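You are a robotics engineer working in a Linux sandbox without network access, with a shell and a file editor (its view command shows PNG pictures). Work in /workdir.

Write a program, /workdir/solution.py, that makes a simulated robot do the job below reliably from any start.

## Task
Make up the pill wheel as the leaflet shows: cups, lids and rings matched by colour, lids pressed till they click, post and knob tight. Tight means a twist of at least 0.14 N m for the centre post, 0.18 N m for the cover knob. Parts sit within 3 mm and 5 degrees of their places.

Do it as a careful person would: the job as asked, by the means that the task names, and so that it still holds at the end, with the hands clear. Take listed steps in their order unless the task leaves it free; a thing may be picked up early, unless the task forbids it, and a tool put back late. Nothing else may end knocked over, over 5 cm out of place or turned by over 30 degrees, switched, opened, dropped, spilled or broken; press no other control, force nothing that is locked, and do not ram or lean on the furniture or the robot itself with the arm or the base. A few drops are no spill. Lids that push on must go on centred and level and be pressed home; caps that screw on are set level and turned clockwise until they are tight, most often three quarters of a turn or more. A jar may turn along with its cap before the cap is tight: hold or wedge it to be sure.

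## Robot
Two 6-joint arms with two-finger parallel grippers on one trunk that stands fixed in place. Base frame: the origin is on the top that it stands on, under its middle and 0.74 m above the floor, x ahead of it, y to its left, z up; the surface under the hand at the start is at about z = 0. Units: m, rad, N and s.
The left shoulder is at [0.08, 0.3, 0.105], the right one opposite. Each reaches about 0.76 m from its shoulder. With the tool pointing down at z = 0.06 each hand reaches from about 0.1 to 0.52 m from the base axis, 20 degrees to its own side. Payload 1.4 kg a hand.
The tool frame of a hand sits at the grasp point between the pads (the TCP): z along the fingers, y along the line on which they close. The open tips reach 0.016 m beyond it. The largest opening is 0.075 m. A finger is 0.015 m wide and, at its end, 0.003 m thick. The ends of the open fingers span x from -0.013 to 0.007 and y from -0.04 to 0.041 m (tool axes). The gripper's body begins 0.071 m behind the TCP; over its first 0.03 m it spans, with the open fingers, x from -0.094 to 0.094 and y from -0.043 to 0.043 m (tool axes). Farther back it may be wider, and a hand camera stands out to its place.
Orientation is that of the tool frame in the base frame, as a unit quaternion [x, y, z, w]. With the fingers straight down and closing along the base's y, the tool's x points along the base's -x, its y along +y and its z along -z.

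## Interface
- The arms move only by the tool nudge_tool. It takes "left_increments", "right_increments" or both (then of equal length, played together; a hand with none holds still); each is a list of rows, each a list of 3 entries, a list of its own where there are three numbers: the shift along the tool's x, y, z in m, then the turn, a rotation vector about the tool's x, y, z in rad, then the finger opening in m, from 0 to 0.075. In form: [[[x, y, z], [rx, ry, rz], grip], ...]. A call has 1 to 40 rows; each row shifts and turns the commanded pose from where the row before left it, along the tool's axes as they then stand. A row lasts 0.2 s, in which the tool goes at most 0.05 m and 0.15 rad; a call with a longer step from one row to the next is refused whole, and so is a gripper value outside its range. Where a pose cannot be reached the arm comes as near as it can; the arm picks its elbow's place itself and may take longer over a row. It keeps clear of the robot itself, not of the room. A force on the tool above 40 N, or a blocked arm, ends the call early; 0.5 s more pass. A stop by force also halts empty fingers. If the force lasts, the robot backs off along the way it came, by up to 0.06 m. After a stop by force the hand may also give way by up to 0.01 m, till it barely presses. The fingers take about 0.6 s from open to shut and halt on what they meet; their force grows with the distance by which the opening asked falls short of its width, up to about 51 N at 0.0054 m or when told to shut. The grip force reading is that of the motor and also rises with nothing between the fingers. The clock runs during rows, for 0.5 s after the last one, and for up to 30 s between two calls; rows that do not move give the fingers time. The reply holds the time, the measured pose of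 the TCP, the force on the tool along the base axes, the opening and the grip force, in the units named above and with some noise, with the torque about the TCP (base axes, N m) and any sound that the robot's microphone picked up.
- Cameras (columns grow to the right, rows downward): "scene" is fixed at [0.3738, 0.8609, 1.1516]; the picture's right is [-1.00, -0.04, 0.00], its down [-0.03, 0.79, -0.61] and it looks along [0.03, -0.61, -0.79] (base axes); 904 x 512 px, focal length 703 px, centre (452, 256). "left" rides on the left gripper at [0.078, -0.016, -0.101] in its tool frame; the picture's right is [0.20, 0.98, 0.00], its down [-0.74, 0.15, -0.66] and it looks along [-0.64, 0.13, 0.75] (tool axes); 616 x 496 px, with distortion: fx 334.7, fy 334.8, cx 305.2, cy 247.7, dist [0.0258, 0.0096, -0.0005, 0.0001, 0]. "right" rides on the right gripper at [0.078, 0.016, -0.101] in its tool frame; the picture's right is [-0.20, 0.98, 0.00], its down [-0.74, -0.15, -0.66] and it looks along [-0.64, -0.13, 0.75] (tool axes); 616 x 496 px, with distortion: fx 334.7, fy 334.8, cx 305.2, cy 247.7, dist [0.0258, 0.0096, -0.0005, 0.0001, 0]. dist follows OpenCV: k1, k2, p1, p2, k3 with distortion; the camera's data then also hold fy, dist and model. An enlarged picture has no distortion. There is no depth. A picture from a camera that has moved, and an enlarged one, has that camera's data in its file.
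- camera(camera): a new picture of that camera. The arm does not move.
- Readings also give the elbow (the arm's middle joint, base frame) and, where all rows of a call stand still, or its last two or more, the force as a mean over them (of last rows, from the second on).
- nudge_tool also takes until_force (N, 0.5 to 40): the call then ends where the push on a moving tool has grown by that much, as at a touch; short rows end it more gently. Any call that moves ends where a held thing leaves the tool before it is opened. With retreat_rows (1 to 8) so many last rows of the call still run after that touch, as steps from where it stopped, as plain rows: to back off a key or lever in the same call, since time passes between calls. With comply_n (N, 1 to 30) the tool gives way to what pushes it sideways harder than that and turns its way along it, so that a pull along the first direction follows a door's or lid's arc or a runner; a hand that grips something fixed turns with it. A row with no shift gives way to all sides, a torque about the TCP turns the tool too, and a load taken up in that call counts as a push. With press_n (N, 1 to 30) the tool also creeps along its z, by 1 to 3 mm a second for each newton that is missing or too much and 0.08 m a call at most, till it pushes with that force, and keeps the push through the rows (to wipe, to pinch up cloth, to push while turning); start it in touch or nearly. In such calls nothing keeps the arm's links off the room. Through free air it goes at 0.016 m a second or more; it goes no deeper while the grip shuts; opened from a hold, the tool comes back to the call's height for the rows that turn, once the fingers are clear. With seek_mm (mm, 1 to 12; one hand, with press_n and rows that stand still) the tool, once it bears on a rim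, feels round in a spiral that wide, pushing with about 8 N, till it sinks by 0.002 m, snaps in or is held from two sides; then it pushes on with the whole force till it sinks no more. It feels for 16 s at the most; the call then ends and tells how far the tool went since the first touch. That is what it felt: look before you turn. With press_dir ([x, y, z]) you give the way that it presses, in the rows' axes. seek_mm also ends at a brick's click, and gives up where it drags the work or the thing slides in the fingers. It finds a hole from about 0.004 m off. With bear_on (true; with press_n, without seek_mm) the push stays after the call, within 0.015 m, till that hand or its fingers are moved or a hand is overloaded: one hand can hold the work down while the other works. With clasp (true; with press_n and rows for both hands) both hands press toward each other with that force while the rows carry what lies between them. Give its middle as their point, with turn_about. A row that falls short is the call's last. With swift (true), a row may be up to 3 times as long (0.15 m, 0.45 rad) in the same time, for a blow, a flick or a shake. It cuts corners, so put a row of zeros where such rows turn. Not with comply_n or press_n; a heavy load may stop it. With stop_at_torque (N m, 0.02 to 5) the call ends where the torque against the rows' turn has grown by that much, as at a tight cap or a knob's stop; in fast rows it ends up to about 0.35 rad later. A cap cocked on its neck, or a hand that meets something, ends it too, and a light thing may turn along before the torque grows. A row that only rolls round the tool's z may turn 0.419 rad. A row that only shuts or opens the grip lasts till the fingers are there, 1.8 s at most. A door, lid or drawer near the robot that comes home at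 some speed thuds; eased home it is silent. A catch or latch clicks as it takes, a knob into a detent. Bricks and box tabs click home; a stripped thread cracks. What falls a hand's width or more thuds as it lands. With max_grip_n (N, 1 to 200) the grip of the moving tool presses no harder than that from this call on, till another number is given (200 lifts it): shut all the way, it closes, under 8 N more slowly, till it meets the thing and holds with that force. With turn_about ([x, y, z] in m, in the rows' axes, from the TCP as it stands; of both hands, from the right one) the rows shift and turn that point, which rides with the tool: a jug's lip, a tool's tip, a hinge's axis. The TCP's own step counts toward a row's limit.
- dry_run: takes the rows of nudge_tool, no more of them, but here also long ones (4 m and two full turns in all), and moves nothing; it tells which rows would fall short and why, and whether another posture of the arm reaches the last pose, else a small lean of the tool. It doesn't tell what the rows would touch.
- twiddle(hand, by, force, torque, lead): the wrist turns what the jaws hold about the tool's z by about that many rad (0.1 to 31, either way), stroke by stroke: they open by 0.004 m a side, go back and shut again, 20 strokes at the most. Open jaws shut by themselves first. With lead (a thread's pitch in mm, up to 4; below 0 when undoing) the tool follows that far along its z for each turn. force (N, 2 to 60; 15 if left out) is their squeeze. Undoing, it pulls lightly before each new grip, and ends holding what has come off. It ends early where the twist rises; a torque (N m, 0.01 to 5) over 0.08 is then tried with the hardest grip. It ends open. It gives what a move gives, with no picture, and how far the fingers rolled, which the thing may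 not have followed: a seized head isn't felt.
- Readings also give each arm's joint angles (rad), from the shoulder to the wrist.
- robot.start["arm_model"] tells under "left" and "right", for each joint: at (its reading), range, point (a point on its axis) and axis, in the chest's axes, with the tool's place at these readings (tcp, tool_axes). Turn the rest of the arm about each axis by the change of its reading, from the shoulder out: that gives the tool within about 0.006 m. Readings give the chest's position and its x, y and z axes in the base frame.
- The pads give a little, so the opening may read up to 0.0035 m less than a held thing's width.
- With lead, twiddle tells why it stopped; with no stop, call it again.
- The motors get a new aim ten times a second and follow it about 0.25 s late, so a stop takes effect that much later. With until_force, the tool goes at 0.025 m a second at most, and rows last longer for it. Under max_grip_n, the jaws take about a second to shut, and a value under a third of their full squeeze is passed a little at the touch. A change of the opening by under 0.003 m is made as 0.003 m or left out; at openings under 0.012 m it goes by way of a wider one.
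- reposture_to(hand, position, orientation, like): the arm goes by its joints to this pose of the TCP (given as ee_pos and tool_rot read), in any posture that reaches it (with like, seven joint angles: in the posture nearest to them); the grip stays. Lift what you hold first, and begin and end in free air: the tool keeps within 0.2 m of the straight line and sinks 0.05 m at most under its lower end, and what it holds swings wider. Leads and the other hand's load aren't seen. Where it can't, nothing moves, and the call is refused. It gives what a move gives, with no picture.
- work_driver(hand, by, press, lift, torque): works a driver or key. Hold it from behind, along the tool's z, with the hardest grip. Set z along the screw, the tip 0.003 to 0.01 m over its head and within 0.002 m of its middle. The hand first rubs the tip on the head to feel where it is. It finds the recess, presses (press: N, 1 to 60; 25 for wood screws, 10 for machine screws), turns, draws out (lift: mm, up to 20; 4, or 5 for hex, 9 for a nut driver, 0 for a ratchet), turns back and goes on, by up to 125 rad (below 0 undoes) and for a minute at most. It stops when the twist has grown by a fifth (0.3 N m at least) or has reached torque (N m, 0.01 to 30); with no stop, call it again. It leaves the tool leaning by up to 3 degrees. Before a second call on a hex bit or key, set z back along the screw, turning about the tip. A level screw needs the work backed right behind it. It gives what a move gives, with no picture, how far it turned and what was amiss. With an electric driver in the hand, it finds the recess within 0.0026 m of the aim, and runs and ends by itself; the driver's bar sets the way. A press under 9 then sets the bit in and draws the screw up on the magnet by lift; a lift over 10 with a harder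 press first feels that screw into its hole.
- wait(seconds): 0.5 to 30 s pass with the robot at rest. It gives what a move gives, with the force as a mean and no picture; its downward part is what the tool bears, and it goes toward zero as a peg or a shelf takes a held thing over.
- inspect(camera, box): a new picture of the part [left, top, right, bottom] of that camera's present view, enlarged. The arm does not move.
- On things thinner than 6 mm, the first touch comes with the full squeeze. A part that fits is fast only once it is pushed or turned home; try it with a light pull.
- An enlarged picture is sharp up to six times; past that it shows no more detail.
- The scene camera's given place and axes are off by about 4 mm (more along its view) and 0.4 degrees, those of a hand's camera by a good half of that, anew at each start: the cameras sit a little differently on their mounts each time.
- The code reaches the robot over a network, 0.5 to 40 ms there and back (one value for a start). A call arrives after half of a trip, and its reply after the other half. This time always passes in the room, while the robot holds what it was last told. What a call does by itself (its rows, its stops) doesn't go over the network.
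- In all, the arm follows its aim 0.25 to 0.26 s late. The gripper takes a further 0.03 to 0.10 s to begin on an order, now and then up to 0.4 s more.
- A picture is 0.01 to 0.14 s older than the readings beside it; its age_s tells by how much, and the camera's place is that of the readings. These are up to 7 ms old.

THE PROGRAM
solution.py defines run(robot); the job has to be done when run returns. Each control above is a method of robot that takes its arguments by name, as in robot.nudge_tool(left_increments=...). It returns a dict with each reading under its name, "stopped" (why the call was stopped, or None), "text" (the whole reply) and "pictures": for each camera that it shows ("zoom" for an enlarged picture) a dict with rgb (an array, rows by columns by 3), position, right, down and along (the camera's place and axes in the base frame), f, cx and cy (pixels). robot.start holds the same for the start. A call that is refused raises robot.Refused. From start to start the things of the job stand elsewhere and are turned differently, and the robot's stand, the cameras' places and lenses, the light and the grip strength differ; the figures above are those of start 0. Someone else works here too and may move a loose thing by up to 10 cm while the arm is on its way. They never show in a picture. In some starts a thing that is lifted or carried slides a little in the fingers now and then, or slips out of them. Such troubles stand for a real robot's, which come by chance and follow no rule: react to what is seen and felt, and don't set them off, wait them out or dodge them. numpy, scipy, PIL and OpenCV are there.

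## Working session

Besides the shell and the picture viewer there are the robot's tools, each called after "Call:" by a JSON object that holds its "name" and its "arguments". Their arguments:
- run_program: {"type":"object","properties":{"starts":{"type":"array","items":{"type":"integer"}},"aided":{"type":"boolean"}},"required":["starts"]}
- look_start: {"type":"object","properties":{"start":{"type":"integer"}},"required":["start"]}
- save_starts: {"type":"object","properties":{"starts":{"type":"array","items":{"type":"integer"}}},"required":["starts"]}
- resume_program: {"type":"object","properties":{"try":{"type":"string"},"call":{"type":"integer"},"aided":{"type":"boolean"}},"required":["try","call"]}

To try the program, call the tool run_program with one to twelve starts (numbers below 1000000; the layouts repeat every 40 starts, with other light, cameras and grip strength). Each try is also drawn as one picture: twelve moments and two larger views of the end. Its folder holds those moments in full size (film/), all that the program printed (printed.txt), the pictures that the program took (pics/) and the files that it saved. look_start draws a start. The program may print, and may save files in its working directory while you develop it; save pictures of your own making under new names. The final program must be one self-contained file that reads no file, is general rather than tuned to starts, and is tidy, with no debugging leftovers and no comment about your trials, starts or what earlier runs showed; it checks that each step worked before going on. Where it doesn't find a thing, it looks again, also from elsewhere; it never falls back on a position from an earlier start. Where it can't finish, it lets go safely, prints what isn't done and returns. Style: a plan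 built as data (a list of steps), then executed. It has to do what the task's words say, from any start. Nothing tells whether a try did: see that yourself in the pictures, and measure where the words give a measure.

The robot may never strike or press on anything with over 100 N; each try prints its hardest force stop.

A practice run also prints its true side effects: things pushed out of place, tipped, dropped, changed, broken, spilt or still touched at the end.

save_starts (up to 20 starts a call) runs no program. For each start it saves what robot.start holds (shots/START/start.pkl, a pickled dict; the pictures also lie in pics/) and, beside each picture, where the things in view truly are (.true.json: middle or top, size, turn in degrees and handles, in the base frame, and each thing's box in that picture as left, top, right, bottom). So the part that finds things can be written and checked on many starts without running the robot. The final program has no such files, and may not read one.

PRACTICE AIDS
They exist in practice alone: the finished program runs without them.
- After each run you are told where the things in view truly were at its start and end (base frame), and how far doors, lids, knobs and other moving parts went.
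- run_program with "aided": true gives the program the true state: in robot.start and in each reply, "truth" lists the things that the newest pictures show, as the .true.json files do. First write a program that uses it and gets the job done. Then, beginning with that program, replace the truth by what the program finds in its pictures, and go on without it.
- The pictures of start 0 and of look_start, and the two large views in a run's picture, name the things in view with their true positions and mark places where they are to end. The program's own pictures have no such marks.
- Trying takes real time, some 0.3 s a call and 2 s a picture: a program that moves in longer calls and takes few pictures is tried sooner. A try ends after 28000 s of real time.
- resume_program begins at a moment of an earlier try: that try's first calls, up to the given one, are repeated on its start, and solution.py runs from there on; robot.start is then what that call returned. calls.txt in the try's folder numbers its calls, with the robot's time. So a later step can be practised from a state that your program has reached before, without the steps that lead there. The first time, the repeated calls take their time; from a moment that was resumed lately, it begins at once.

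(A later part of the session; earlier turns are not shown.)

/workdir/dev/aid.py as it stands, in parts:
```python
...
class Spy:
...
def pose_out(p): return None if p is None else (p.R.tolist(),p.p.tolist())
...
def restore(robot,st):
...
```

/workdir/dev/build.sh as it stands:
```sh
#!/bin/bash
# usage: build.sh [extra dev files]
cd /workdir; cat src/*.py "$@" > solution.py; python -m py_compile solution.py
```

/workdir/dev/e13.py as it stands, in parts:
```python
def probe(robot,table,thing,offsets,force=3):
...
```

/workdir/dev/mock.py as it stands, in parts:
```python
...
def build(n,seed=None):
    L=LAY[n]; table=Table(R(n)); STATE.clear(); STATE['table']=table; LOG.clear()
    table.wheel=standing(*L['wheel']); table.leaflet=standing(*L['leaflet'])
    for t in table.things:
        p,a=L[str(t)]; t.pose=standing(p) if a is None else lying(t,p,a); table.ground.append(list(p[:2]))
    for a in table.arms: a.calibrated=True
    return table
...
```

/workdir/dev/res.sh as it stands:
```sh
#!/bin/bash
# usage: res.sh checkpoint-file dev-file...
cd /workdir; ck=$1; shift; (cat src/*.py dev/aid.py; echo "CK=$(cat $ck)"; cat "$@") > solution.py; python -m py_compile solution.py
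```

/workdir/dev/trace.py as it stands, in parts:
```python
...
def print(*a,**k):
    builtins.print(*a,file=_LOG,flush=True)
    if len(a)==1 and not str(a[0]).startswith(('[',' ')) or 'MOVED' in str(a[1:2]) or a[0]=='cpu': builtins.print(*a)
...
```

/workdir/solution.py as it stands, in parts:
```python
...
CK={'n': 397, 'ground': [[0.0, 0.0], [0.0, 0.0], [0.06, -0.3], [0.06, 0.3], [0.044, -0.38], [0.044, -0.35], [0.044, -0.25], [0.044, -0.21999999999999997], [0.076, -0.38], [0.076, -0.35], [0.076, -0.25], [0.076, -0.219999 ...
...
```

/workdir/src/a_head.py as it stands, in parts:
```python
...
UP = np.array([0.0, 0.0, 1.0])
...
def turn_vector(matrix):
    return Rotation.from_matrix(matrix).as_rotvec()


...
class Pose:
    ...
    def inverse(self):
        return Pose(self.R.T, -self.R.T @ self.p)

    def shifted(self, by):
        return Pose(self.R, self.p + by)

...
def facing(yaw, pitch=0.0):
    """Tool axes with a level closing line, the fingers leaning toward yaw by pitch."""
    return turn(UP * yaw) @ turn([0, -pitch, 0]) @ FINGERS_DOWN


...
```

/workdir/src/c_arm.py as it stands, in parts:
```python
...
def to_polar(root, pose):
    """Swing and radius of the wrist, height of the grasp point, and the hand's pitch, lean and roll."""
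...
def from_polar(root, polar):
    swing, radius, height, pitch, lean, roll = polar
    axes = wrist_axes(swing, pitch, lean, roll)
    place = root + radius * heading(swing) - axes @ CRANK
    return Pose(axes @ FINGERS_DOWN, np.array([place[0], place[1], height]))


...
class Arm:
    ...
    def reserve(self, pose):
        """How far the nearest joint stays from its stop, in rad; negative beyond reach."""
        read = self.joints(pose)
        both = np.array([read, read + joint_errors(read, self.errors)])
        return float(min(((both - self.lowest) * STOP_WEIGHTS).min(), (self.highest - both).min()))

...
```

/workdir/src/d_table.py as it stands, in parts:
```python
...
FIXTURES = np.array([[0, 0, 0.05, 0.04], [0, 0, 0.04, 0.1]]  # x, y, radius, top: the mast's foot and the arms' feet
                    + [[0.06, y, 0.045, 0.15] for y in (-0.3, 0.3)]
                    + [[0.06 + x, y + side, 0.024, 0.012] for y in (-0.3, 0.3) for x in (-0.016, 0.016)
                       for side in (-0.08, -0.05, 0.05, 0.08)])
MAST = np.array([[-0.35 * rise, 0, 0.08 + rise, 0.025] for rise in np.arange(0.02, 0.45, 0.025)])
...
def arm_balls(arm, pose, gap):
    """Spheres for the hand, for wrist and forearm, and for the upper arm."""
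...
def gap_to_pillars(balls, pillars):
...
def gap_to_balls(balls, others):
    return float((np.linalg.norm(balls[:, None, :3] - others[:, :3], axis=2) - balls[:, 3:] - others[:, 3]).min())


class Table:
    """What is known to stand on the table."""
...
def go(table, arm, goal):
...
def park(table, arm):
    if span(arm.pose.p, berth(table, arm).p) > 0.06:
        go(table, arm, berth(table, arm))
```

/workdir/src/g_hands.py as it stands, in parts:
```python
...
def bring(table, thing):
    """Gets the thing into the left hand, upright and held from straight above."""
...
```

View /workdir/start0/pics/000_scene.png

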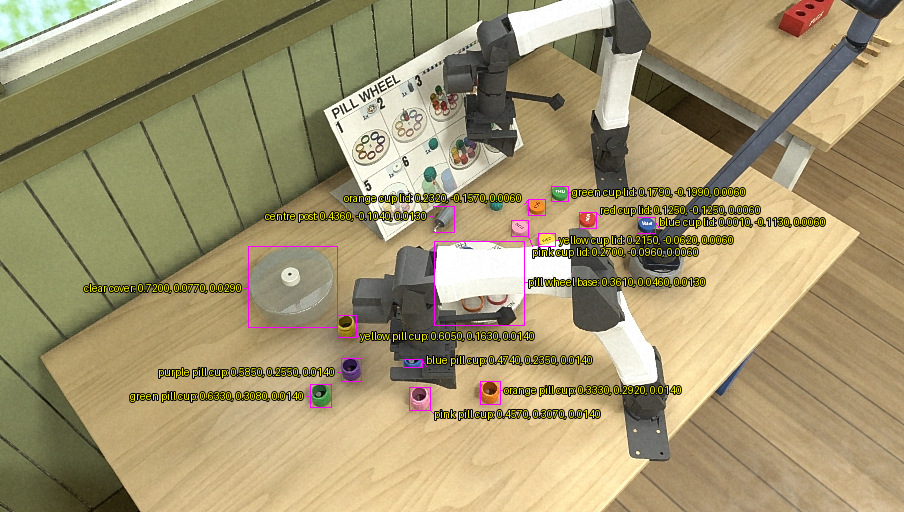

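```bash
cd /workdir; grep -h -A3 "set_on" runs/022_*/trace.txt runs/021_*/trace.txt runs/018_*/trace.txt | head -0; for r in runs/018_start28 runs/021_* runs/022_*; do echo "== $r"; grep -E "place |-> rest|-> height|felt|seek" $r/trace.txt | sed -E 's/^\[[^]]*\] *//' | awk '/^place/{printf "\n%s %s: ",$2,$3} /rest/{gsub(/-> rest/,"");printf "%s",$0} /-> height/{printf " h%s",$3} /stopped/{printf " SEEK"}' | grep -E "post|knob|lid|cover" | tr -s ' ' | tr '\n' ';'; echo; done
cat > dev/e14.py <<'EOF'
exec(open('/workdir/dev/e13.py').read().split('def run')[0]) if False else None
def run(robot):
    robot=Spy(robot); table=restore(robot,CK); arm=table.left
    th=table.knob; bring(table,th); arm.clicked=False
    print('hold',arm.hold.p*1000,'seen',arm.hold_as_seen and arm.hold_as_seen.p*1000)
    probe(robot,table,th,[(0,0),(0,0),(1,0),(-1,0),(2,0),(-2,0),(3,0),(-3,0),(0,1),(0,-1),(0,2),(0,-2),(0,3),(0,-3),(4,0),(-4,0),(0,0)])
EOF
sed -n '1,/^def run/p' dev/e13.py | head -n -1 > dev/probe.py; sed -i 1d dev/e14.py; dev/res.sh runs/022_start11/ck_cover.txt dev/probe.py dev/e14.py; grep -o "'n': [0-9]*" runs/022_start11/ck_cover.txt
```

```text
== runs/018_start28

== runs/021_start16
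post : [1.06 0.05 4.1 ] h4.5 h-0.4;yellow lid: [ 0.78 -0.03 2.72] h2.4;red lid: [-1.05 0.53 3.04] h1.8;purple lid: [ 0.92 -0.14 3.49] h3.1;pink lid: [-0.06 0.47 -5.81] h1.1;green lid: [1.69 0.19 1.27] h2.1;orange lid: ;orange lid: ;orange lid: ;orange lid: ;orange lid: [2.64 0.76 0.29] h-1.9;
== runs/021_start25
post : [ 1.08 -0.68 3.29] h3.9 h-0.4;
== runs/021_start3
post : [0.33 0.09 3.53] h3.1 h-0.9;pink lid: [-0.05 -0.14 3.44] h3.0;yellow lid: [0.03 0.14 1.48] h0.9;red lid: [-0.65 0.54 0.63] h2.8;green lid: [0.84 0.15 1.14] h2.8;orange lid: [-0.15 -0.36 3.13] h1.5;purple lid: [ 0.09 -0.19 1.27] h0.9;blue lid: ;blue lid: ;blue lid: ;blue lid: ;blue lid: ;
== runs/021_start31
post : [0.02 0.6 0.31] h3.9 h-0.4;yellow lid: [0.04 0.77 3.48] h0.6;red lid: [0.74 1.12 1.43] h3.3;purple lid: [0.53 0.51 2.34] h2.5;orange lid: [-0.5 0.69 1.68] h0.7;green lid: [ 0.31 -0.19 0.45] h1.8;blue lid: [ 0.53 -0.65 0.46] h0.1;pink lid: ;pink lid: ;
== runs/022_start0
post : [-0.28 -1. 5.16] h4.2 h-0.7;purple lid: [-0.21 -1.21 2.74] h3.7;yellow lid: [-0.5 -1.02 3.15] hNone;yellow lid: ;
== runs/022_start11
post : [-1.12 -0.06 -0.09] h4.6 h-0.7;purple lid: [-0.95 0.84 2.4 ] h1.6;yellow lid: [-0.51 -0.04 3.31] h1.6;red lid: [ 0.56 -0.66 2.08] h2.4;pink lid: [-2.17 2.3 1.17] h0.6;blue lid: [0.54 0.22 1.22] h0.7;orange lid: [ 0.56 -0.52 1.14] h0.7;green lid: [-0.32 0.53 1.17] h1.8;cover : [ 0.63 0.34 -1.17] h0.4;knob : [-1.49 1.23 5.99] hNone;knob : ;
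== runs/022_start16
post : [ 0.93 -0.32 4.12] h4.5 h-0.5;yellow lid: ;yellow lid: [ 0.88 -0.03 2.16] h3.0;red lid: [0.49 0.19 3.55] h4.1;purple lid: [ 5.08 1.83 -0.17] hNone;purple lid: ;
== runs/022_start22
post : ;
== runs/022_start25
post : ;post : [-0.02 -2.35 3.03] h4.1 h-0.5;red lid: [ 0.91 -0.52 2.41] h3.0;purple lid: [-0.27 -0.69 2.21] h2.3;orange lid: [ 0.66 -0.54 2.17] h2.1;pink lid: [ 0.91 -0.51 0.61] h2.0;yellow lid: [-1.14 0.68 2.83] h1.3;green lid: [ 0.5 -0.42 2.95] h1.3;blue lid: ;blue lid: ;blue lid: [0.16 0.26 1.44] h-0.0;cover : [-1.05 -0.01 -1.54] h-0.3;knob : [0.29 1.28 3.53];
== runs/022_start3
post : [ 0.46 -0.91 3. ] h2.5 h-0.5;pink lid: [-0.27 1.2 3.42] h2.6;yellow lid: ;yellow lid: ;yellow lid: ;yellow lid: ;yellow lid: ;
== runs/022_start31
post : [ 1.09 -0.29 3.02] h3.9 h-0.3;yellow lid: ;yellow lid: [-0.31 -0.67 2.88] h0.6;red lid: [0.7 0.05 2.43] h3.0;purple lid: [0.38 0.09 1.6 ] h2.4;orange lid: [ 0.97 1.53 -10.51] hNone;orange lid: ;orange lid: ;orange lid: ;
== runs/022_start5
post : ;
'n': 758grep: runs/018_start28/trace.txt: No such file or directory
```

Call:
{"name": "resume_program", "arguments": {"try": "022_start11", "call": 758, "aided": true}}

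```text
start 11: the program ran to its end; ended at 1294 s after 207 calls; force stops 0; side effects: pills knob is still touched; picture: runs/025_start11/film.png
truly, at the start (base frame, m): pill wheel base middle [0.292, 0.151, 0.013], turned 43.0 degrees; red pill cup middle [0.535, 0.094, 0.014], turned -97.0 degrees; orange pill cup middle [0.385, 0.266, 0.014], turned -79.0 degrees; yellow pill cup middle [0.642, 0.335, 0.014], turned -94.0 degrees; green pill cup middle [0.562, 0.401, 0.014], turned -44.0 degrees; purple pill cup middle [0.599, 0.229, 0.014], turned -8.0 degrees; pink pill cup middle [0.517, 0.291, 0.014], turned -37.0 degrees; clear cover middle [0.728, 0.076, 0.029], turned -124.0 degrees; orange cup lid middle [0.183, -0.145, 0.006], turned -110.0 degrees; green cup lid middle [0.171, -0.23, 0.006], turned 140.0 degrees; blue cup lid middle [-0.004, -0.156, 0.006], turned -38.0 degrees; purple cup lid middle [0.091, 0.047, 0.006], turned 93.0 degrees; pink cup lid middle [0.242, -0.097, 0.006], turned 95.0 degrees; centre post middle [0.375, -0.123, 0.013], turned 179.0 degrees; cover knob middle [0.258, -0.163, 0.009], turned 43.0 degrees; leaflet middle [0.465, -0.262, 0.133], turned -134.0 degrees
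truly, at the end (base frame, m): pill wheel base middle [0.283, 0.141, 0.013], turned 34.0 degrees; red pill cup middle [0.315, 0.093, 0.028], turned -114.0 degrees; orange pill cup middle [0.265, 0.086, 0.028], turned -120.0 degrees; yellow pill cup middle [0.229, 0.121, 0.028], turned -143.0 degrees; green pill cup middle [0.233, 0.171, 0.028], turned -145.0 degrees; blue pill cup middle [0.275, 0.198, 0.028], turned 61.0 degrees; purple pill cup middle [0.323, 0.183, 0.028], turned -51.0 degrees; pink pill cup middle [0.341, 0.137, 0.028], turned -16.0 degrees; clear cover middle [0.282, 0.142, 0.045], turned -104.0 degrees; red cup lid middle [0.315, 0.093, 0.042], turned 62.0 degrees; orange cup lid middle [0.265, 0.086, 0.042], turned -119.0 degrees; yellow cup lid middle [0.229, 0.121, 0.042], turned 46.0 degrees; green cup lid middle [0.233, 0.171, 0.042], turned -112.0 degrees; blue cup lid middle [0.275, 0.198, 0.042], turned -139.0 degrees; purple cup lid middle [0.323, 0.183, 0.042], turned 111.0 degrees; pink cup lid middle [0.341, 0.137, 0.042], turned 129.0 degrees
5.8 ] cam [0.55 0.87 6.72] True F [0.6, -0.7, 4.4] slid (array([-0.03,  0.03,  0.04]), np.float64(-0.1)) truth None 
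(-1, 0) before [-2.07  1.17 13.1 ] enc [-2.47  0.89  3.07] cam [-2.94  0.79  3.64] True F [2.7, -2.9, 4.9] slid (array([-0.1 , -0.01, -0.17]), np.float64(1.1)) truth None 
(2, 0) before [ 2.59  0.13 11.82] enc [2.45 0.65 6.22] cam [2.76 0.95 6.88] True F [1.1, -1.0, 4.8] slid (array([ 0.14,  0.03, -0.32]), np.float64(2.2)) truth None 
(-2, 0) before [-1.93 -0.35 11.68] enc [-2.8   1.07  3.05] cam [-2.63  0.84  3.71] True F [2.2, -2.1, 4.7] slid (array([-0.26,  0.02, -0.19]), np.float64(1.1)) truth None 
(3, 0) before [ 3.18 -0.01 11.38] enc [ 3.56 -0.15  6.39] cam [ 3.67 -0.16  6.91] True F [1.3, -1.4, 5.1] slid (array([-0.41, -0.07, -0.14]), np.float64(0.4)) truth None 
(-3, 0) before [-2.88  0.06 12.1 ] enc [-3.28  1.36  3.17] cam [-2.21  0.73  3.55] True F [2.0, -1.0, 4.5] slid (array([ 0.01, -0.01, -0.09]), np.float64(1.1)) truth None 
(0, 1) before [-0.09  0.98 11.63] enc [-0.56  2.01  5.29] cam [-1.    1.29  5.58] True F [3.9, -5.1, 6.3] slid (array([-0.03,  0.01, -0.07]), np.float64(0.9)) truth None 
(0, -1) before [-0.45 -1.16 12.81] enc [-0.38 -1.66  5.81] cam [-0.3  -1.79  6.69] True F [2.1, -1.3, 5.4] slid (array([-0.05, -0.06, -0.05]), np.float64(1.1)) truth None 
(0, 2) before [-0.11  2.27 11.83] enc [-1.01  3.12  5.81] cam [-0.49  2.88  6.42] True F [1.7, -2.9, 7.6] slid (array([-0.08,  0.01, -0.08]), np.float64(0.7)) truth None 
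(0, -2) before [-0.11 -1.72 12.47] enc [-0.12 -2.24  6.37] cam [-0.44 -2.32  6.7 ] True F [1.8, -0.9, 4.1] slid (array([-0.  , -0.03, -0.09]), np.float64(1.2)) truth None 
(0, 3) before [ 0.61  3.14 11.92] enc [0.86 3.03 5.92] cam [1.36 2.94 6.48] True F [2.4, -3.5, 4.8] slid (array([ 0.02,  0.02, -0.15]), np.float64(1.0)) truth None 
(0, -3) before [-0.01 -3.03 12.39] enc [-1.75 -1.42  5.88] cam [-1.72 -1.7   6.66] True F [1.7, -1.6, 4.2] slid (array([-0.02, -0.03, -0.1 ]), np.float64(1.2)) truth None 
(4, 0) before [ 3.61  0.14 12.16] enc [3.48 0.24 5.98] cam [3.93 0.31 6.56] True F [1.5, -0.6, 5.5] slid (array([ 0.01, -0.01, -0.23]), np.float64(0.4)) truth None 
(-4, 0) before [-5.13  0.93 12.55] enc [-4.19  0.12  5.97] cam [-4.59 -0.61  6.56] True F [2.3, -2.1, 5.6] slid (array([-0.01,  0.01, -0.13]), np.float64(1.1)) truth None 
(0, 0) before [ 0.07  0.54 12.08] enc [-2.03  1.79  2.61] cam [-2.38  0.6   3.69] True F [1.6, -1.7, 4.0] slid (array([-0.23,  0.03, -0.05]), np.float64(0.7)) truth None
```

```bash
cd /workdir; cut -c1-150 runs/025_start11/printed.txt; tail -22 runs/025_start11/calls.txt; ls runs/025_start11/pics | tail -5
```

```text
hold [ 0.79 -0.1  17.51] seen [ 3.12 -0.04 15.97]
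(0, 0) before [ 0.06  0.01 12.42] enc [-0.43  0.68  6.  ] cam [0.05 1.06 6.74] True F [1.1, -2.5, 8.3] slid (array([-0.04,  0.  ,  0.04]), np.float64(
(0, 0) before [ 1.16 -0.46 10.54] enc [ 0.33 -0.53  6.13] cam [ 1.07 -0.17  6.78] True F [1.8, -2.8, 7.5] slid (array([-0.02,  0.02,  0.04]), np.float
(1, 0) before [ 1.17 -0.25 11.42] enc [0.36 1.27 5.8 ] cam [0.55 0.87 6.72] True F [0.6, -0.7, 4.4] slid (array([-0.03,  0.03,  0.04]), np.float64(-0.
(-1, 0) before [-2.07  1.17 13.1 ] enc [-2.47  0.89  3.07] cam [-2.94  0.79  3.64] True F [2.7, -2.9, 4.9] slid (array([-0.1 , -0.01, -0.17]), np.floa
(2, 0) before [ 2.59  0.13 11.82] enc [2.45 0.65 6.22] cam [2.76 0.95 6.88] True F [1.1, -1.0, 4.8] slid (array([ 0.14,  0.03, -0.32]), np.float64(2.2
(-2, 0) before [-1.93 -0.35 11.68] enc [-2.8   1.07  3.05] cam [-2.63  0.84  3.71] True F [2.2, -2.1, 4.7] slid (array([-0.26,  0.02, -0.19]), np.floa
(3, 0) before [ 3.18 -0.01 11.38] enc [ 3.56 -0.15  6.39] cam [ 3.67 -0.16  6.91] True F [1.3, -1.4, 5.1] slid (array([-0.41, -0.07, -0.14]), np.float
(-3, 0) before [-2.88  0.06 12.1 ] enc [-3.28  1.36  3.17] cam [-2.21  0.73  3.55] True F [2.0, -1.0, 4.5] slid (array([ 0.01, -0.01, -0.09]), np.floa
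(0, 1) before [-0.09  0.98 11.63] enc [-0.56  2.01  5.29] cam [-1.    1.29  5.58] True F [3.9, -5.1, 6.3] slid (array([-0.03,  0.01, -0.07]), np.float
(0, -1) before [-0.45 -1.16 12.81] enc [-0.38 -1.66  5.81] cam [-0.3  -1.79  6.69] True F [2.1, -1.3, 5.4] slid (array([-0.05, -0.06, -0.05]), np.floa
(0, 2) before [-0.11  2.27 11.83] enc [-1.01  3.12  5.81] cam [-0.49  2.88  6.42] True F [1.7, -2.9, 7.6] slid (array([-0.08,  0.01, -0.08]), np.float
(0, -2) before [-0.11 -1.72 12.47] enc [-0.12 -2.24  6.37] cam [-0.44 -2.32  6.7 ] True F [1.8, -0.9, 4.1] slid (array([-0.  , -0.03, -0.09]), np.floa
(0, 3) before [ 0.61  3.14 11.92] enc [0.86 3.03 5.92] cam [1.36 2.94 6.48] True F [2.4, -3.5, 4.8] slid (array([ 0.02,  0.02, -0.15]), np.float64(1.0
(0, -3) before [-0.01 -3.03 12.39] enc [-1.75 -1.42  5.88] cam [-1.72 -1.7   6.66] True F [1.7, -1.6, 4.2] slid (array([-0.02, -0.03, -0.1 ]), np.floa
(4, 0) before [ 3.61  0.14 12.16] enc [3.48 0.24 5.98] cam [3.93 0.31 6.56] True F [1.5, -0.6, 5.5] slid (array([ 0.01, -0.01, -0.23]), np.float64(0.4
(-4, 0) before [-5.13  0.93 12.55] enc [-4.19  0.12  5.97] cam [-4.59 -0.61  6.56] True F [2.3, -2.1, 5.6] slid (array([-0.01,  0.01, -0.13]), np.floa
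(0, 0) before [ 0.07  0.54 12.08] enc [-2.03  1.79  2.61] cam [-2.38  0.6   3.69] True F [1.6, -1.7, 4.0] slid (array([-0.23,  0.03, -0.05]), np.float
944 1276.4 s nudge_tool
945 1276.5 s camera
946 1277.6 s nudge_tool
947 1278.5 s nudge_tool
948 1279.5 s nudge_tool
949 1280.5 s nudge_tool
950 1281.4 s nudge_tool
951 1282.3 s nudge_tool
952 1284.5 s nudge_tool
953 1284.5 s camera
954 1284.8 s inspect
955 1285.8 s nudge_tool
956 1286.7 s nudge_tool
957 1286.8 s camera
958 1287.9 s nudge_tool
959 1288.8 s nudge_tool
960 1289.8 s nudge_tool
961 1290.7 s nudge_tool
962 1292.9 s nudge_tool
963 1292.9 s camera
964 1293.1 s inspect
965 1294.1 s nudge_tool
991_left.png
997_left.json
997_left.png
998_zoom.json
998_zoom.png
```

```bash
cd /workdir; for r in runs/022_*; do echo "== $r"; grep -E "^\[.{12,14}\] +(place |-> rest|-> height|-> .*seen|-> pin|take |stopped)" $r/trace.txt | sed -E 's/^\[[^]]*\] *//' | awk '/^place/{printf "\n%s %s: ",$2,$3} /seen/{s=$0; sub(/.*seen/,"",s); printf " S%s",s} /rest/{gsub(/-> rest/,"");printf " R%s",$0} /-> height/{printf " h%s",$3} /stopped/{printf " SEEK"}' | tr -s ' ' | sed -E 's/S\[[^]]*\] (S\[)/\1/g; s/S\[[^]]*\] (S\[)/\1/g' | grep R | grep -v cup; done 2>&1 | head -70
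```

```text
== runs/022_start0
post : S [0.65 0.13 0.45] S [-0.05 0.12 -0.44] R [-0.28 -1. 5.16] h4.2 SEEK SEEK h-0.7
purple lid: S [ 0.27 0.16 -0.22] R [-0.21 -1.21 2.74] h3.7
yellow lid: S [-0.21 0.19 0.03] R [-0.5 -1.02 3.15] hNone
== runs/022_start11
post : S [0.99 0.11 0.12] S False R [-1.12 -0.06 -0.09] h4.6 SEEK SEEK h-0.7
purple lid: S [ 0.64 -0.23 -0.33] R [-0.95 0.84 2.4 ] h1.6
yellow lid: S [ 0.82 -0.25 -0.25] R [-0.51 -0.04 3.31] h1.6
red lid: S [ 0.86 -0.2 -0.32] R [ 0.56 -0.66 2.08] h2.4
pink lid: S [-0.63 -0.14 -0.16] SEEK R [-2.17 2.3 1.17] h0.6
blue lid: S [0.02 0.24 0.07] S [ 1.85 -0.22 -0.82] R [0.54 0.22 1.22] h0.7
orange lid: S [ 1.78 -0.14 -0.47] R [ 0.56 -0.52 1.14] h0.7
green lid: S [-0.5 0.16 0.01] S [-0.1 -0.21 -0.87] R [-0.32 0.53 1.17] h1.8
cover : S False S [ 0.42 -0.06 -0.87] R [ 0.63 0.34 -1.17] h0.4
knob : S [ 1.6 0.09 -1.54] R [-1.49 1.23 5.99] hNone
== runs/022_start16
post : S [ 2.18 -0.17 0.77] S [-0.53 -0.28 -0.5 ] R [ 0.93 -0.32 4.12] h4.5 SEEK SEEK h-0.5
yellow lid: S [ 0.11 -0.27 0.35] R [ 0.88 -0.03 2.16] h3.0
red lid: S [ 0.24 -0.26 0.14] R [0.49 0.19 3.55] h4.1
purple lid: S [-0.35 -0.31 -0.39] R [ 5.08 1.83 -0.17] hNone
== runs/022_start22
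== runs/022_start25
post : S [-1.51 0.13 0.49] S [1.77 0.25 1.22] S [-0.11 0.31 0.21] SEEK R [-0.02 -2.35 3.03] h4.1 SEEK SEEK h-0.5
red lid: S [ 0.3 -0.01 0.16] R [ 0.91 -0.52 2.41] h3.0
purple lid: S [0.98 0.01 0.03] R [-0.27 -0.69 2.21] h2.3
orange lid: S [ 0.39 -0.05 0.04] R [ 0.66 -0.54 2.17] h2.1
pink lid: S [ 0.6 -0.11 0.15] R [ 0.91 -0.51 0.61] h2.0
yellow lid: S [-0.3 -0.03 0.18] R [-1.14 0.68 2.83] h1.3
green lid: S [ 0.35 -0.12 -0.52] R [ 0.5 -0.42 2.95] h1.3
blue lid: S [ 0. 0. -0.12] R [0.16 0.26 1.44] h-0.0
cover : S False S [ 0.58 0.14 -0.74] R [-1.05 -0.01 -1.54] h-0.3
knob : S [ 0.71 0.21 -0.63] R [0.29 1.28 3.53]
== runs/022_start3
post : S [0.43 0.3 1.7 ] S [-1.47 -0.03 0.85] R [ 0.46 -0.91 3. ] h2.5 SEEK SEEK h-0.5
pink lid: S [ 0.64 -0.04 -0.08] R [-0.27 1.2 3.42] h2.6
== runs/022_start31
post : S False S [ 0.07 0.22 -0.51] R [ 1.09 -0.29 3.02] h3.9 SEEK SEEK h-0.3
yellow lid: S [ 0.9 0.09 -0.04] R [-0.31 -0.67 2.88] h0.6
red lid: S [ 0.16 0.07 -0.16] R [0.7 0.05 2.43] h3.0
purple lid: S [ 0.7 0.02 -0.2 ] R [0.38 0.09 1.6 ] h2.4
orange lid: S [ 0.67 -0.05 -0.38] R [ 0.97 1.53 -10.51] hNone
== runs/022_start5
```

```bash
cd /workdir; grep -n -A22 "place pink lid" runs/022_start3/trace.txt | cut -c1-200; grep -E "^(4[0-9][0-9]) " runs/022_start3/calls.txt | sed -n '1,70p' | tr '\n' ';'
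```

```text
125:[ 369  562.8s] place pink lid
126-[ 370  562.8s]  take left pink lid (-1.4079 0.0000 0.0000)
127-[ 372  567.9s]     -> pin pink lid shift [-2.89  2.49  0.32] share 1.00 hollow 0.99
128-[ 376  571.9s]     -> lower gap 10 res 0.50 [[0,-1,1],[0,0,0],[-1,0,-1],[1,0,0]]
129-[ 379  575.7s]    -> pink lid: off [ -6.47   4.4  -14.8 ] tilt 0/0 open 0.035 seen [ 0.64 -0.04 -0.08]
130-[ 379  575.7s]  set_on pink lid
131-[ 393  589.0s]    -> rest [-0.27  1.2   3.42]
132-[ 397  591.3s]    -> height 2.6 truth [0.037, 0.048] 0
133-[ 397  591.3s] press_home pink lid
134-[ 404  603.0s]     heard: snap
135-[ 405  604.1s] place yellow lid
136-[ 406  604.1s]  take left yellow lid (4.3626 0.0000 0.0000)
137-[ 408  608.8s]     -> pin yellow lid shift [-3.94  3.93  1.1 ] share 1.00 hollow 1.00
138-[ 413  613.8s]     -> lower gap 10 res 0.39 [[-2,1,-2],[1,0,-1],[0,0,1],[1,0,3],[1,0,0]]
139-[ 416  617.7s]    -> yellow lid: off [ -7.22   4.68 -12.13] tilt 0/0 open 0.0354 seen [ 0.34 -0.03  0.06]
140-[ 416  617.7s]  set_on yellow lid
141-[ 417  618.8s]     left hand out of reach, approached as far as the arm can: row 2 (row 2: the arm would meet the other arm; short by 0.006 m and 0.0 rad)
142-[ 418  619.6s]     left hand out of reach, approached as far as the arm can: row 1 (row 1: the arm would meet the other arm; short by 0.017 m and 0.0 rad)
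143-[ 419  620.4s]     left hand out of reach, approached as far as the arm can: row 1 (row 1: the arm would meet the other arm; short by 0.017 m and 0.0 rad)
144-[ 420  621.2s]     left hand out of reach, approached as far as the arm can: row 1 (row 1: the arm would meet the other arm; short by 0.017 m and 0.0 rad)
145-set the yellow lid on: the left arm falls short
146-[ 420  621.2s] recover
147-[ 422  623.1s]     left hand out of reach, approached as far as the arm can: row 1 (row 1: the arm would meet the other arm; short by 0.01 m and 0.0 rad)
400 596.5 s camera;401 597.7 s nudge_tool;402 598.7 s nudge_tool;403 600.8 s nudge_tool;404 603.0 s nudge_tool;405 604.1 s nudge_tool;406 604.1 s camera;407 608.8 s nudge_tool;408 608.8 s inspect;409 610.0 s nudge_tool;410 611.0 s nudge_tool;411 611.9 s nudge_tool;412 612.8 s nudge_tool;413 613.8 s nudge_tool;414 616.5 s nudge_tool;415 616.5 s inspect;416 617.7 s nudge_tool;417 618.8 s nudge_tool;418 619.6 s nudge_tool;419 620.4 s nudge_tool;420 621.2 s nudge_tool;421 622.4 s nudge_tool;422 623.1 s nudge_tool;423 624.5 s nudge_tool;424 624.5 s inspect;425 625.7 s nudge_tool;426 626.7 s nudge_tool;427 629.0 s nudge_tool;428 630.3 s nudge_tool;429 631.7 s nudge_tool;430 633.2 s nudge_tool;431 634.6 s nudge_tool;432 634.6 s camera;433 635.1 s inspect;434 636.8 s nudge_tool;435 636.8 s inspect;436 638.0 s nudge_tool;437 639.0 s nudge_tool;438 639.9 s nudge_tool;439 640.8 s nudge_tool;440 643.4 s nudge_tool;441 643.4 s inspect;442 644.6 s nudge_tool;443 645.6 s nudge_tool;444 646.4 s nudge_tool;445 647.3 s nudge_tool;446 648.1 s nudge_tool;447 649.2 s nudge_tool;448 650.0 s nudge_tool;449 651.4 s nudge_tool;450 651.4 s inspect;451 652.6 s nudge_tool;452 653.5 s nudge_tool;453 655.9 s nudge_tool;454 657.2 s nudge_tool;455 658.5 s nudge_tool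;456 659.7 s nudge_tool;457 659.7 s camera;458 660.2 s inspect;459 661.5 s nudge_tool;460 661.5 s inspect;461 662.7 s nudge_tool;462 663.7 s nudge_tool;463 664.6 s nudge_tool;464 665.5 s nudge_tool;465 668.3 s nudge_tool;466 668.3 s inspect;467 669.5 s nudge_tool;468 670.5 s nudge_tool;469 672.1 s nudge_tool;
```

```bash
cd /workdir; grep -n -A30 "place blue lid" runs/022_start25/trace.txt | cut -c1-220 | head -40; grep -h "out of reach" runs/022_*/trace.txt runs/021_*/trace.txt | sed -E 's/^\[[^]]*\] *//; s/[0-9.]+/N/g' | sort | uniq -c; cat dev/mock.py
```

```text
263:[ 751 1059.2s] place blue lid
264-[ 752 1059.2s]  take left blue lid (-0.5932 0.0000 0.0000)
265-[ 754 1065.1s]     -> pin blue lid shift [-2.62  1.56  2.22] share 0.98 hollow 1.00
266-[ 755 1065.9s]     left hand out of reach, approached as far as the arm can: row 1 (row 1: the arm would meet the robot's body; short by 0.008 m and 0.017 rad)
267-[ 756 1066.6s]     left hand out of reach, approached as far as the arm can: row 1 (row 1: the arm would meet the robot's body; short by 0.009 m and 0.035 rad)
268-[ 757 1067.4s]     left hand out of reach, approached as far as the arm can: row 1 (row 1: the arm would meet the robot's body; short by 0.009 m and 0.035 rad)
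269-[ 758 1068.1s]     left hand out of reach, approached as far as the arm can: row 1 (row 1: the arm would meet the robot's body; short by 0.016 m and 0.035 rad)
270-[ 759 1068.8s]     left hand out of reach, approached as far as the arm can: row 1 (row 1: the arm would meet the robot's body; short by 0.015 m and 0.035 rad)
271-[ 760 1069.6s]     left hand out of reach, approached as far as the arm can: row 1 (row 1: the arm would meet the robot's body; short by 0.015 m and 0.035 rad)
272-[ 761 1070.3s]     left hand out of reach, approached as far as the arm can: row 1 (row 1: the arm would meet the robot's body; short by 0.011 m and 0.017 rad)
273-[ 762 1071.1s]     left hand out of reach, approached as far as the arm can: row 1 (row 1: the arm would meet the robot's body; short by 0.011 m and 0.017 rad)
274-[ 763 1071.8s]     left hand out of reach, approached as far as the arm can: row 1 (row 1: the arm would meet the robot's body; short by 0.011 m and 0.017 rad)
275-[ 764 1072.5s]     left hand out of reach, approached as far as the arm can: row 1 (row 1: the arm would meet the robot's body; short by 0.014 m and 0.017 rad)
276-[ 765 1073.3s]     left hand out of reach, approached as far as the arm can: row 1 (row 1: the arm would meet the robot's body; short by 0.014 m and 0.017 rad)
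277-[ 766 1074.0s]     left hand out of reach, approached as far as the arm can: row 1 (row 1: the arm would meet the robot's body; short by 0.015 m and 0.017 rad)
278-[ 767 1074.7s]     left hand out of reach, approached as far as the arm can: row 1 (row 1: the arm would meet the robot's body; short by 0.014 m and 0.017 rad)
279-[ 767 1074.7s]     -> lower gap 7 res 0.25 [[2,1,8],[2,1,8],[2,1,8],[2,1,15],[2,1,15],[2,1,15],[2,1,22],[2,1,22],[2,1,22],[2,1,28],[2,1,28],[2,1,28],[2,1,28]]
280-set the blue lid on: the hand does not get down to the blue lid
281-[ 767 1074.7s] recover
282:[ 768 1076.3s] place blue lid
283-[ 769 1076.3s]  take left blue lid (0.0994 0.0000 0.0000)
284-[ 771 1078.5s]     -> pin blue lid shift [ 1.8  -0.35  0.51] share 0.92 hollow 0.98
285-[ 776 1083.2s]     left hand out of reach, approached as far as the arm can: row 1 (row 1: the arm would meet the robot's body; short by 0.006 m and 0.0 rad)
286-[ 777 1084.0s]     left hand out of reach, approached as far as the arm can: row 1 (row 1: the arm would meet the robot's body; short by 0.007 m and 0.0 rad)
287-[ 778 1084.7s]     left hand out of reach, approached as far as the arm can: row 1 (row 1: the arm would meet the robot's body; short by 0.007 m and 0.0 rad)
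288-[ 779 1085.5s]     left hand out of reach, approached as far as the arm can: row 1 (row 1: the arm would meet the robot's body; short by 0.007 m and 0.0 rad)
289-[ 779 1085.5s]     -> lower gap 10 res 0.35 [[1,1,4],[1,0,1],[0,0,-1],[1,1,0],[1,1,7],[1,1,7],[1,1,7],[1,1,7]]
290-set the blue lid on: the hand does not get down to the blue lid
291-[ 779 1085.5s] recover
292:[ 780 1087.2s] place blue lid
293-[ 781 1087.2s]  take left blue lid (0.4524 0.0000 0.0000)
294-[ 783 1089.0s]     -> pin blue lid shift [-1.22 -1.16  0.27] share 0.94 hollow 0.96
295-[ 787 1093.0s]     -> lower gap 10 res 0.18 [[1,1,3],[0,0,2],[-1,0,0],[0,0,0]]
296-[ 790 1096.8s]    -> blue lid: off [  2.46   1.58 -10.43] tilt 0/1 open 0.0349 seen [ 0.    0.   -0.12]
297-[ 790 1096.8s]  set_on blue lid
298-[ 800 1108.9s]    -> rest [0.16 0.26 1.44]
299-[ 804 1111.5s]    -> height -0.0 truth [0.037, 0.048] 0
300-[ 804 1111.5s] press_home blue lid
301-[ 812 1123.9s]     heard: snap
302-[ 813 1125.1s] place cover
      7 left hand out of reach, approached as far as the arm can: row N (row N: joint N at its end (N is at the shoulder); short by N m and N rad)
      1 left hand out of reach, approached as far as the arm can: row N (row N: the arm can't take that pose from this posture; short by N m and N rad)
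     28 left hand out of reach, approached as far as the arm can: row N (row N: the arm would meet the other arm; short by N m and N rad)
     17 left hand out of reach, approached as far as the arm can: row N (row N: the arm would meet the robot's body; short by N m and N rad)
     20 right hand out of reach, approached as far as the arm can: row N (row N: the arm would meet the robot's body; short by N m and N rad)
import sys,time,io,contextlib
import glob,json,pickle
exec(''.join(open(f).read() for f in sorted(glob.glob('/workdir/src/*.py'))))
np.set_printoptions(precision=2,suppress=True,linewidth=170)
LAY=pickle.load(open('/workdir/dev/layouts.pkl','rb'))
class R:
    Refused=RuntimeError
    def __init__(s,n): s.start=pickle.load(open(f'/workdir/shots/{n}/start.pkl','rb'))
LOG=[]; STATE={}
def play(self,rows,**o):
    table=STATE['table']; room=Room(table,self,right_now=True) if len(rows)>6 and STATE.get('go') else None
    for sh,rv,g in rows:
        self.reading=self.reading@Pose(turn(rv),np.array(sh))
        if self.reserve(self.pose)<0.005: STATE['limit']=STATE.get('limit',0)+1
        if room is not None:
            c=room.at(self.pose,self.gap,None if self.load is None else self.hold@self.load.shell); STATE['clear']=min(STATE.get('clear',1),c)
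        if self.load is not None and self.load.kind=='cup': STATE['tilt']=max(STATE.get('tilt',0),(self.pose@self.hold).tilt)
    STATE['rows']=STATE.get('rows',0)+len(rows); self.opening=self.gap; self.clicked=True
    return 'stop_at_torque' in o
Arm.play=play; Arm.grips=lambda s,t:True; Arm.look=lambda s,*a,**k:None
def press(self,force,depth=0.012,**o):
    t=self.load
    if t is not None:
        P=self.pose@self.hold; table=STATE['table']
        z=(table.wheel@table.seat(t))[2]+REST[t.kind] if span(P.p,table.wheel.p)<0.08 else (0 if P.tilt<0.4 else t.width/2)
        self.reading=self.reading.shifted(UP*(z-P.p[2]))
Arm.press=press
pinpoint=lambda v,t,g,s:(g,1.0); seen_in_hand=lambda a:None; track_wheel=lambda t,a:True; examine_post=lambda t:None; survey=lambda t,e:None
height_on_axis=lambda table,t:STATE.get('h',0.0); check_seat=lambda *a:None
_take=take
def take(table,arm,thing,way):
    r=Room(table,arm,thing,thing.pose); g=grasp_pose(thing,thing.pose,*way)
    LOG.append(f"{thing.paint[:3]}{thing.kind[:3]}:{arm.side[0]}{np.degrees(way[1]):.0f}/{r.at(g,thing.width+2*LEEWAY)*1000:.0f}"); _take(table,arm,thing,way)
_go=go
def go(table,arm,goal):
    STATE['go']=True
    try: _go(table,arm,goal)
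    finally: STATE['go']=False
def build(n,seed=None):
    L=LAY[n]; table=Table(R(n)); STATE.clear(); STATE['table']=table; LOG.clear()
    table.wheel=standing(*L['wheel']); table.leaflet=standing(*L['leaflet'])
    for t in table.things:
        p,a=L[str(t)]; t.pose=standing(p) if a is None else lying(t,p,a); table.ground.append(list(p[:2]))
    for a in table.arms: a.calibrated=True
    return table
def shove(table,rng,which):
    for _ in range(200):
        d=rng.uniform(0.05,0.1)*heading(rng.uniform(0,7)); t=None if which=='wheel' else which
        p=(table.wheel.p if t is None else t.middle)+d; rad=0.1 if t is None else t.radius
        w=table.wheel
        if t is None: table.wheel=None
        P=table.pillars(without=t); table.wheel=w
        if (np.linalg.norm(P[:,:2]-p[:2],axis=1)-P[:,2]).min()>rad+0.01 and table.gap_to_leaflet(np.array([[p[0],p[1],0,rad]]))>0.01 and span(p,table.left.root)<0.75:
            if t is None: table.wheel=w.shifted(d)
            else: t.pose=t.pose.shifted(d)
            return d
def one(arg):
    n,mode=arg; t0=time.time(); table=build(n); rng=np.random.default_rng(n+1000*len(mode)); out=io.StringIO()
    if mode.startswith('wheel'): shove(table,rng,'wheel')
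    with contextlib.redirect_stdout(out):
        try:
            for a in (table.right,table.left): park(table,a)
            undone=carry_out(table,assembly(table))
        except Trouble as e: print('EXC',e); undone=[1]
    msgs=sorted(set(l for l in out.getvalue().split('\n') if l and 'height' not in l))
    hard=[l for l in LOG if int(l.split('/')[1])<9 or abs(int(l.split(':')[1][1:].split('/')[0]))>45]
    return f"{n:2d} {'FAIL' if undone else 'ok  '} r={span(table.wheel.p,table.left.root):.2f} takes={len(LOG)} rows={STATE['rows']} clear={STATE.get('clear',1)*1000:.0f} tilt={np.degrees(STATE.get('tilt',0)):.0f} lim={STATE.get('limit',0)} {time.time()-t0:.0f}s {' '.join(hard)} {msgs or ''}"
if __name__=='__main__':
    from multiprocessing import Pool
    mode=sys.argv[1]; ns=[int(a) for a in sys.argv[2:]] or range(40)
    with Pool(2) as p:
        for l in p.imap(one,[(n,mode) for n in ns]): print(l,flush=True)
```

```bash
cd /workdir; grep -h -B3 -m3 "right hand out of reach" runs/022_*/trace.txt runs/021_*/trace.txt | cut -c1-200 | head -20
cat > dev/e15.py <<'EOF'
def run(robot):
    table=Table(robot); out=[]
    for a in (table.right,table.left): park(table,a)
    shown=0
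    for arm in table.arms:
        other=table.other(arm); park(table,other)
        go(table,arm,from_polar(arm.root,[-0.9*arm.sign,0.3,0.2,0,0,0]))
        for x,y in itertools.product(np.arange(-0.06,0.19,0.04),np.arange(-0.2,0.21,0.04)):
            for yaw in np.radians(np.arange(0,360,30)):
                goal=Pose(facing(yaw),np.array([x,y*arm.sign,0.019])); top=goal.shifted(UP*0.15)
                if min(arm.reserve(goal),arm.reserve(top))<0.03: continue
                hb=np.vstack(arm_balls(arm,goal,0.05))
                if min(gap_to_balls(hb,MAST),gap_to_pillars(hb,FIXTURES))<-0.005: continue
                a,b=to_polar(arm.root,arm.reading),to_polar(arm.root,top)
                path=[from_polar(arm.root,a+(b-a)*k/6) for k in range(1,7)]+[goal.shifted(UP*h) for h in np.arange(0.14,-0.001,-0.01)]
                rows=[];last=arm.reading
                for p in path:
                    s=last.inverse()@p; rows.append([s.p.tolist(),turn_vector(s.R).tolist(),0.05]); last=p
                r=robot.dry_run(**{arm.side+'_increments':rows})
                if 'meet' in r['text'] and shown<2: print({k:v for k,v in r.items() if k!='pictures'}); shown+=1
                out.append((arm.side,float(x),float(y*arm.sign),float(yaw),r['text'],pose_out(other.reading)))
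    pickle.dump(out,open('dry.pkl','wb')); print(len(out),out[0][4])
EOF
dev/build.sh dev/aid.py dev/e15.py
```

```text
[ 596  909.0s]     heard: snap
[ 597  910.1s] place blue lid
[ 598  910.1s]  take right blue lid (8.3831 0.0000 0.0000)
[ 600  926.6s]     right hand out of reach, approached as far as the arm can: row 34 (row 34: the arm would meet the robot's body; short by 0.014 m and 0.105 rad)
[ 601  927.3s]     right hand out of reach, approached as far as the arm can: row 1 (row 1: the arm would meet the robot's body; short by 0.009 m and 0.07 rad)
[ 602  928.1s]     right hand out of reach, approached as far as the arm can: row 1 (row 1: the arm would meet the robot's body; short by 0.009 m and 0.07 rad)
```

Call:
{"name": "run_program", "arguments": {"starts": [25], "aided": true}}

```text
start 25: the program crashed; ended at 30 s after 5 calls; force stops 0; side effects: none; picture: runs/026_start25/film.png
truly, at the start (base frame, m): pill wheel base middle [0.418, 0.124, 0.013], turned -138.0 degrees; red pill cup middle [0.599, 0.182, 0.014], turned -160.0 degrees; orange pill cup middle [0.454, 0.402, 0.014], turned 137.0 degrees; yellow pill cup middle [0.769, 0.323, 0.014], turned 30.0 degrees; green pill cup middle [0.762, 0.445, 0.014], turned -127.0 degrees; blue pill cup middle [0.524, 0.272, 0.014], turned -55.0 degrees; purple pill cup middle [0.65, 0.297, 0.014], turned -71.0 degrees; pink pill cup middle [0.52, 0.471, 0.014], turned -135.0 degrees; clear cover middle [0.75, 0.02, 0.029], turned -40.0 degrees; red cup lid middle [0.213, 0.15, 0.006], turned -152.0 degrees; orange cup lid middle [0.153, -0.034, 0.006], turned -40.0 degrees; yellow cup lid middle [0.281, -0.042, 0.006], turned 152.0 degrees; green cup lid middle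 [0.192, -0.115, 0.006], turned 135.0 degrees; blue cup lid middle [0.102, -0.143, 0.006], turned 130.0 degrees; purple cup lid middle [0.254, 0.047, 0.006], turned 121.0 degrees; pink cup lid middle [0.316, 0.028, 0.006], turned -144.0 degrees
truly, at the end (base frame, m): pill wheel base middle [0.418, 0.124, 0.013], turned -138.0 degrees; red pill cup middle [0.599, 0.182, 0.014], turned -160.0 degrees; orange pill cup middle [0.454, 0.402, 0.014], turned 137.0 degrees; yellow pill cup middle [0.769, 0.323, 0.014], turned 30.0 degrees; green pill cup middle [0.762, 0.445, 0.014], turned -127.0 degrees; blue pill cup middle [0.524, 0.272, 0.014], turned -55.0 degrees; purple pill cup middle [0.65, 0.297, 0.014], turned -71.0 degrees; pink pill cup middle [0.52, 0.471, 0.014], turned -135.0 degrees; clear cover middle [0.75, 0.02, 0.029], turned -40.0 degrees; red cup lid middle [0.213, 0.15, 0.006], turned -152.0 degrees; orange cup lid middle [0.153, -0.034, 0.006], turned -40.0 degrees; yellow cup lid middle [0.281, -0.042, 0.006], turned 152.0 degrees; green cup lid middle [0.192, -0.115, 0.006], turned 135.0 degrees; blue cup lid middle [0.102, -0.143, 0.006], turned 130.0 degrees; purple cup lid middle [0.254, 0.047, 0.006], turned 121.0 degrees; pink cup lid middle [0.316, 0.028, 0.006], turned -144.0 degrees
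Traceback (most recent call last):
  File "solution.py", line 1655, in run
    pickle.dump(out,open('dry.pkl','wb')); print(len(out),out[0][4])
                                                          ~~~^^^
IndexError: list index out of range
```

```bash
cd /workdir; sed -i 's/UP\*0.15)/UP*0.08)/; s/np.arange(0.14,-0.001,-0.01)/np.arange(0.075,-0.001,-0.005)/; s/0.3,0.2,0,0,0/0.3,0.12,0,0,0/' dev/e15.py; dev/build.sh dev/aid.py dev/e15.py; cat > /tmp/t.py <<'EOF'
import sys; sys.argv=['x']
exec(open('/workdir/dev/mock.py').read().split("if __name__")[0])
t=build(25); a=t.left
for z in (0.02,0.1,0.15,0.17):
    print(z,[round(a.reserve(Pose(facing(y),np.array([0.1,0,z]))),2) for y in np.radians(np.arange(0,360,30))])
EOF
python /tmp/t.py
```

```text
0.02 [0.61, 0.23, -0.34, -0.94, -0.64, -0.05, 0.49, 0.6, 0.58, 0.57, 0.58, 0.59]
0.1 [0.3, 0.23, -0.34, -0.94, -0.64, -0.05, 0.31, 0.29, 0.28, 0.27, 0.27, 0.29]
0.15 [0.1, 0.11, -0.34, -0.94, -0.64, -0.05, 0.11, 0.09, 0.08, 0.07, 0.07, 0.09]
0.17 [0.02, 0.03, -0.34, -0.94, -0.64, -0.05, 0.03, 0.01, -0.01, -0.02, -0.01, 0.0]
```

Call:
{"name": "run_program", "arguments": {"starts": [25], "aided": true}}

```text
start 25: the program crashed; ended at 34 s after 5 calls; force stops 0; side effects: none; picture: runs/027_start25/film.png
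truly, at the start (base frame, m): pill wheel base middle [0.418, 0.124, 0.013], turned -138.0 degrees; red pill cup middle [0.599, 0.182, 0.014], turned -160.0 degrees; orange pill cup middle [0.454, 0.402, 0.014], turned 137.0 degrees; yellow pill cup middle [0.769, 0.323, 0.014], turned 30.0 degrees; green pill cup middle [0.762, 0.445, 0.014], turned -127.0 degrees; blue pill cup middle [0.524, 0.272, 0.014], turned -55.0 degrees; purple pill cup middle [0.65, 0.297, 0.014], turned -71.0 degrees; pink pill cup middle [0.52, 0.471, 0.014], turned -135.0 degrees; clear cover middle [0.75, 0.02, 0.029], turned -40.0 degrees; red cup lid middle [0.213, 0.15, 0.006], turned -152.0 degrees; orange cup lid middle [0.153, -0.034, 0.006], turned -40.0 degrees; yellow cup lid middle [0.281, -0.042, 0.006], turned 152.0 degrees; green cup lid middle [0.192, -0.115, 0.006], turned 135.0 degrees; blue cup lid middle [0.102, -0.143, 0.006], turned 130.0 degrees; purple cup lid middle [0.254, 0.047, 0.006], turned 121.0 degrees; pink cup lid middle [0.316, 0.028, 0.006], turned -144.0 degrees
truly, at the end (base frame, m): pill wheel base middle [0.418, 0.124, 0.013], turned -138.0 degrees; red pill cup middle [0.599, 0.182, 0.014], turned -160.0 degrees; orange pill cup middle [0.454, 0.402, 0.014], turned 137.0 degrees; yellow pill cup middle [0.769, 0.323, 0.014], turned 30.0 degrees; green pill cup middle [0.762, 0.445, 0.014], turned -127.0 degrees; blue pill cup middle [0.524, 0.272, 0.014], turned -55.0 degrees; purple pill cup middle [0.65, 0.297, 0.014], turned -71.0 degrees; pink pill cup middle [0.52, 0.471, 0.014], turned -135.0 degrees; clear cover middle [0.75, 0.02, 0.029], turned -40.0 degrees; red cup lid middle [0.213, 0.15, 0.006], turned -152.0 degrees; orange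 cup lid middle [0.153, -0.034, 0.006], turned -40.0 degrees; yellow cup lid middle [0.281, -0.042, 0.006], turned 152.0 degrees; green cup lid middle [0.192, -0.115, 0.006], turned 135.0 degrees; blue cup lid middle [0.102, -0.143, 0.006], turned 130.0 degrees; purple cup lid middle [0.254, 0.047, 0.006], turned 121.0 degrees; pink cup lid middle [0.316, 0.028, 0.006], turned -144.0 degrees
Traceback (most recent call last):
  File "solution.py", line 1655, in run
    pickle.dump(out,open('dry.pkl','wb')); print(len(out),out[0][4])
                                                          ~~~^^^
IndexError: list index out of range
```

```bash
cd /workdir; sed -i 's/np.vstack(arm_balls(arm,goal,0.05))/np.vstack(arm_balls(arm,goal,0.05)[:2])/' dev/e15.py; dev/build.sh dev/aid.py dev/e15.py; cat > /tmp/t.py <<'EOF'
import sys; sys.argv=['x']
exec(open('/workdir/dev/mock.py').read().split("if __name__")[0])
exec(open('/workdir/dev/aid.py').read()); exec(open('/workdir/dev/e15.py').read())
t=build(25); Table=lambda r:t
class RR:
    def dry_run(s,**k): return {'text':'ok %d'%len(list(k.values())[0])}
run(RR())
EOF
cd /tmp; python /tmp/t.py
```

```text
626 ok 22
```

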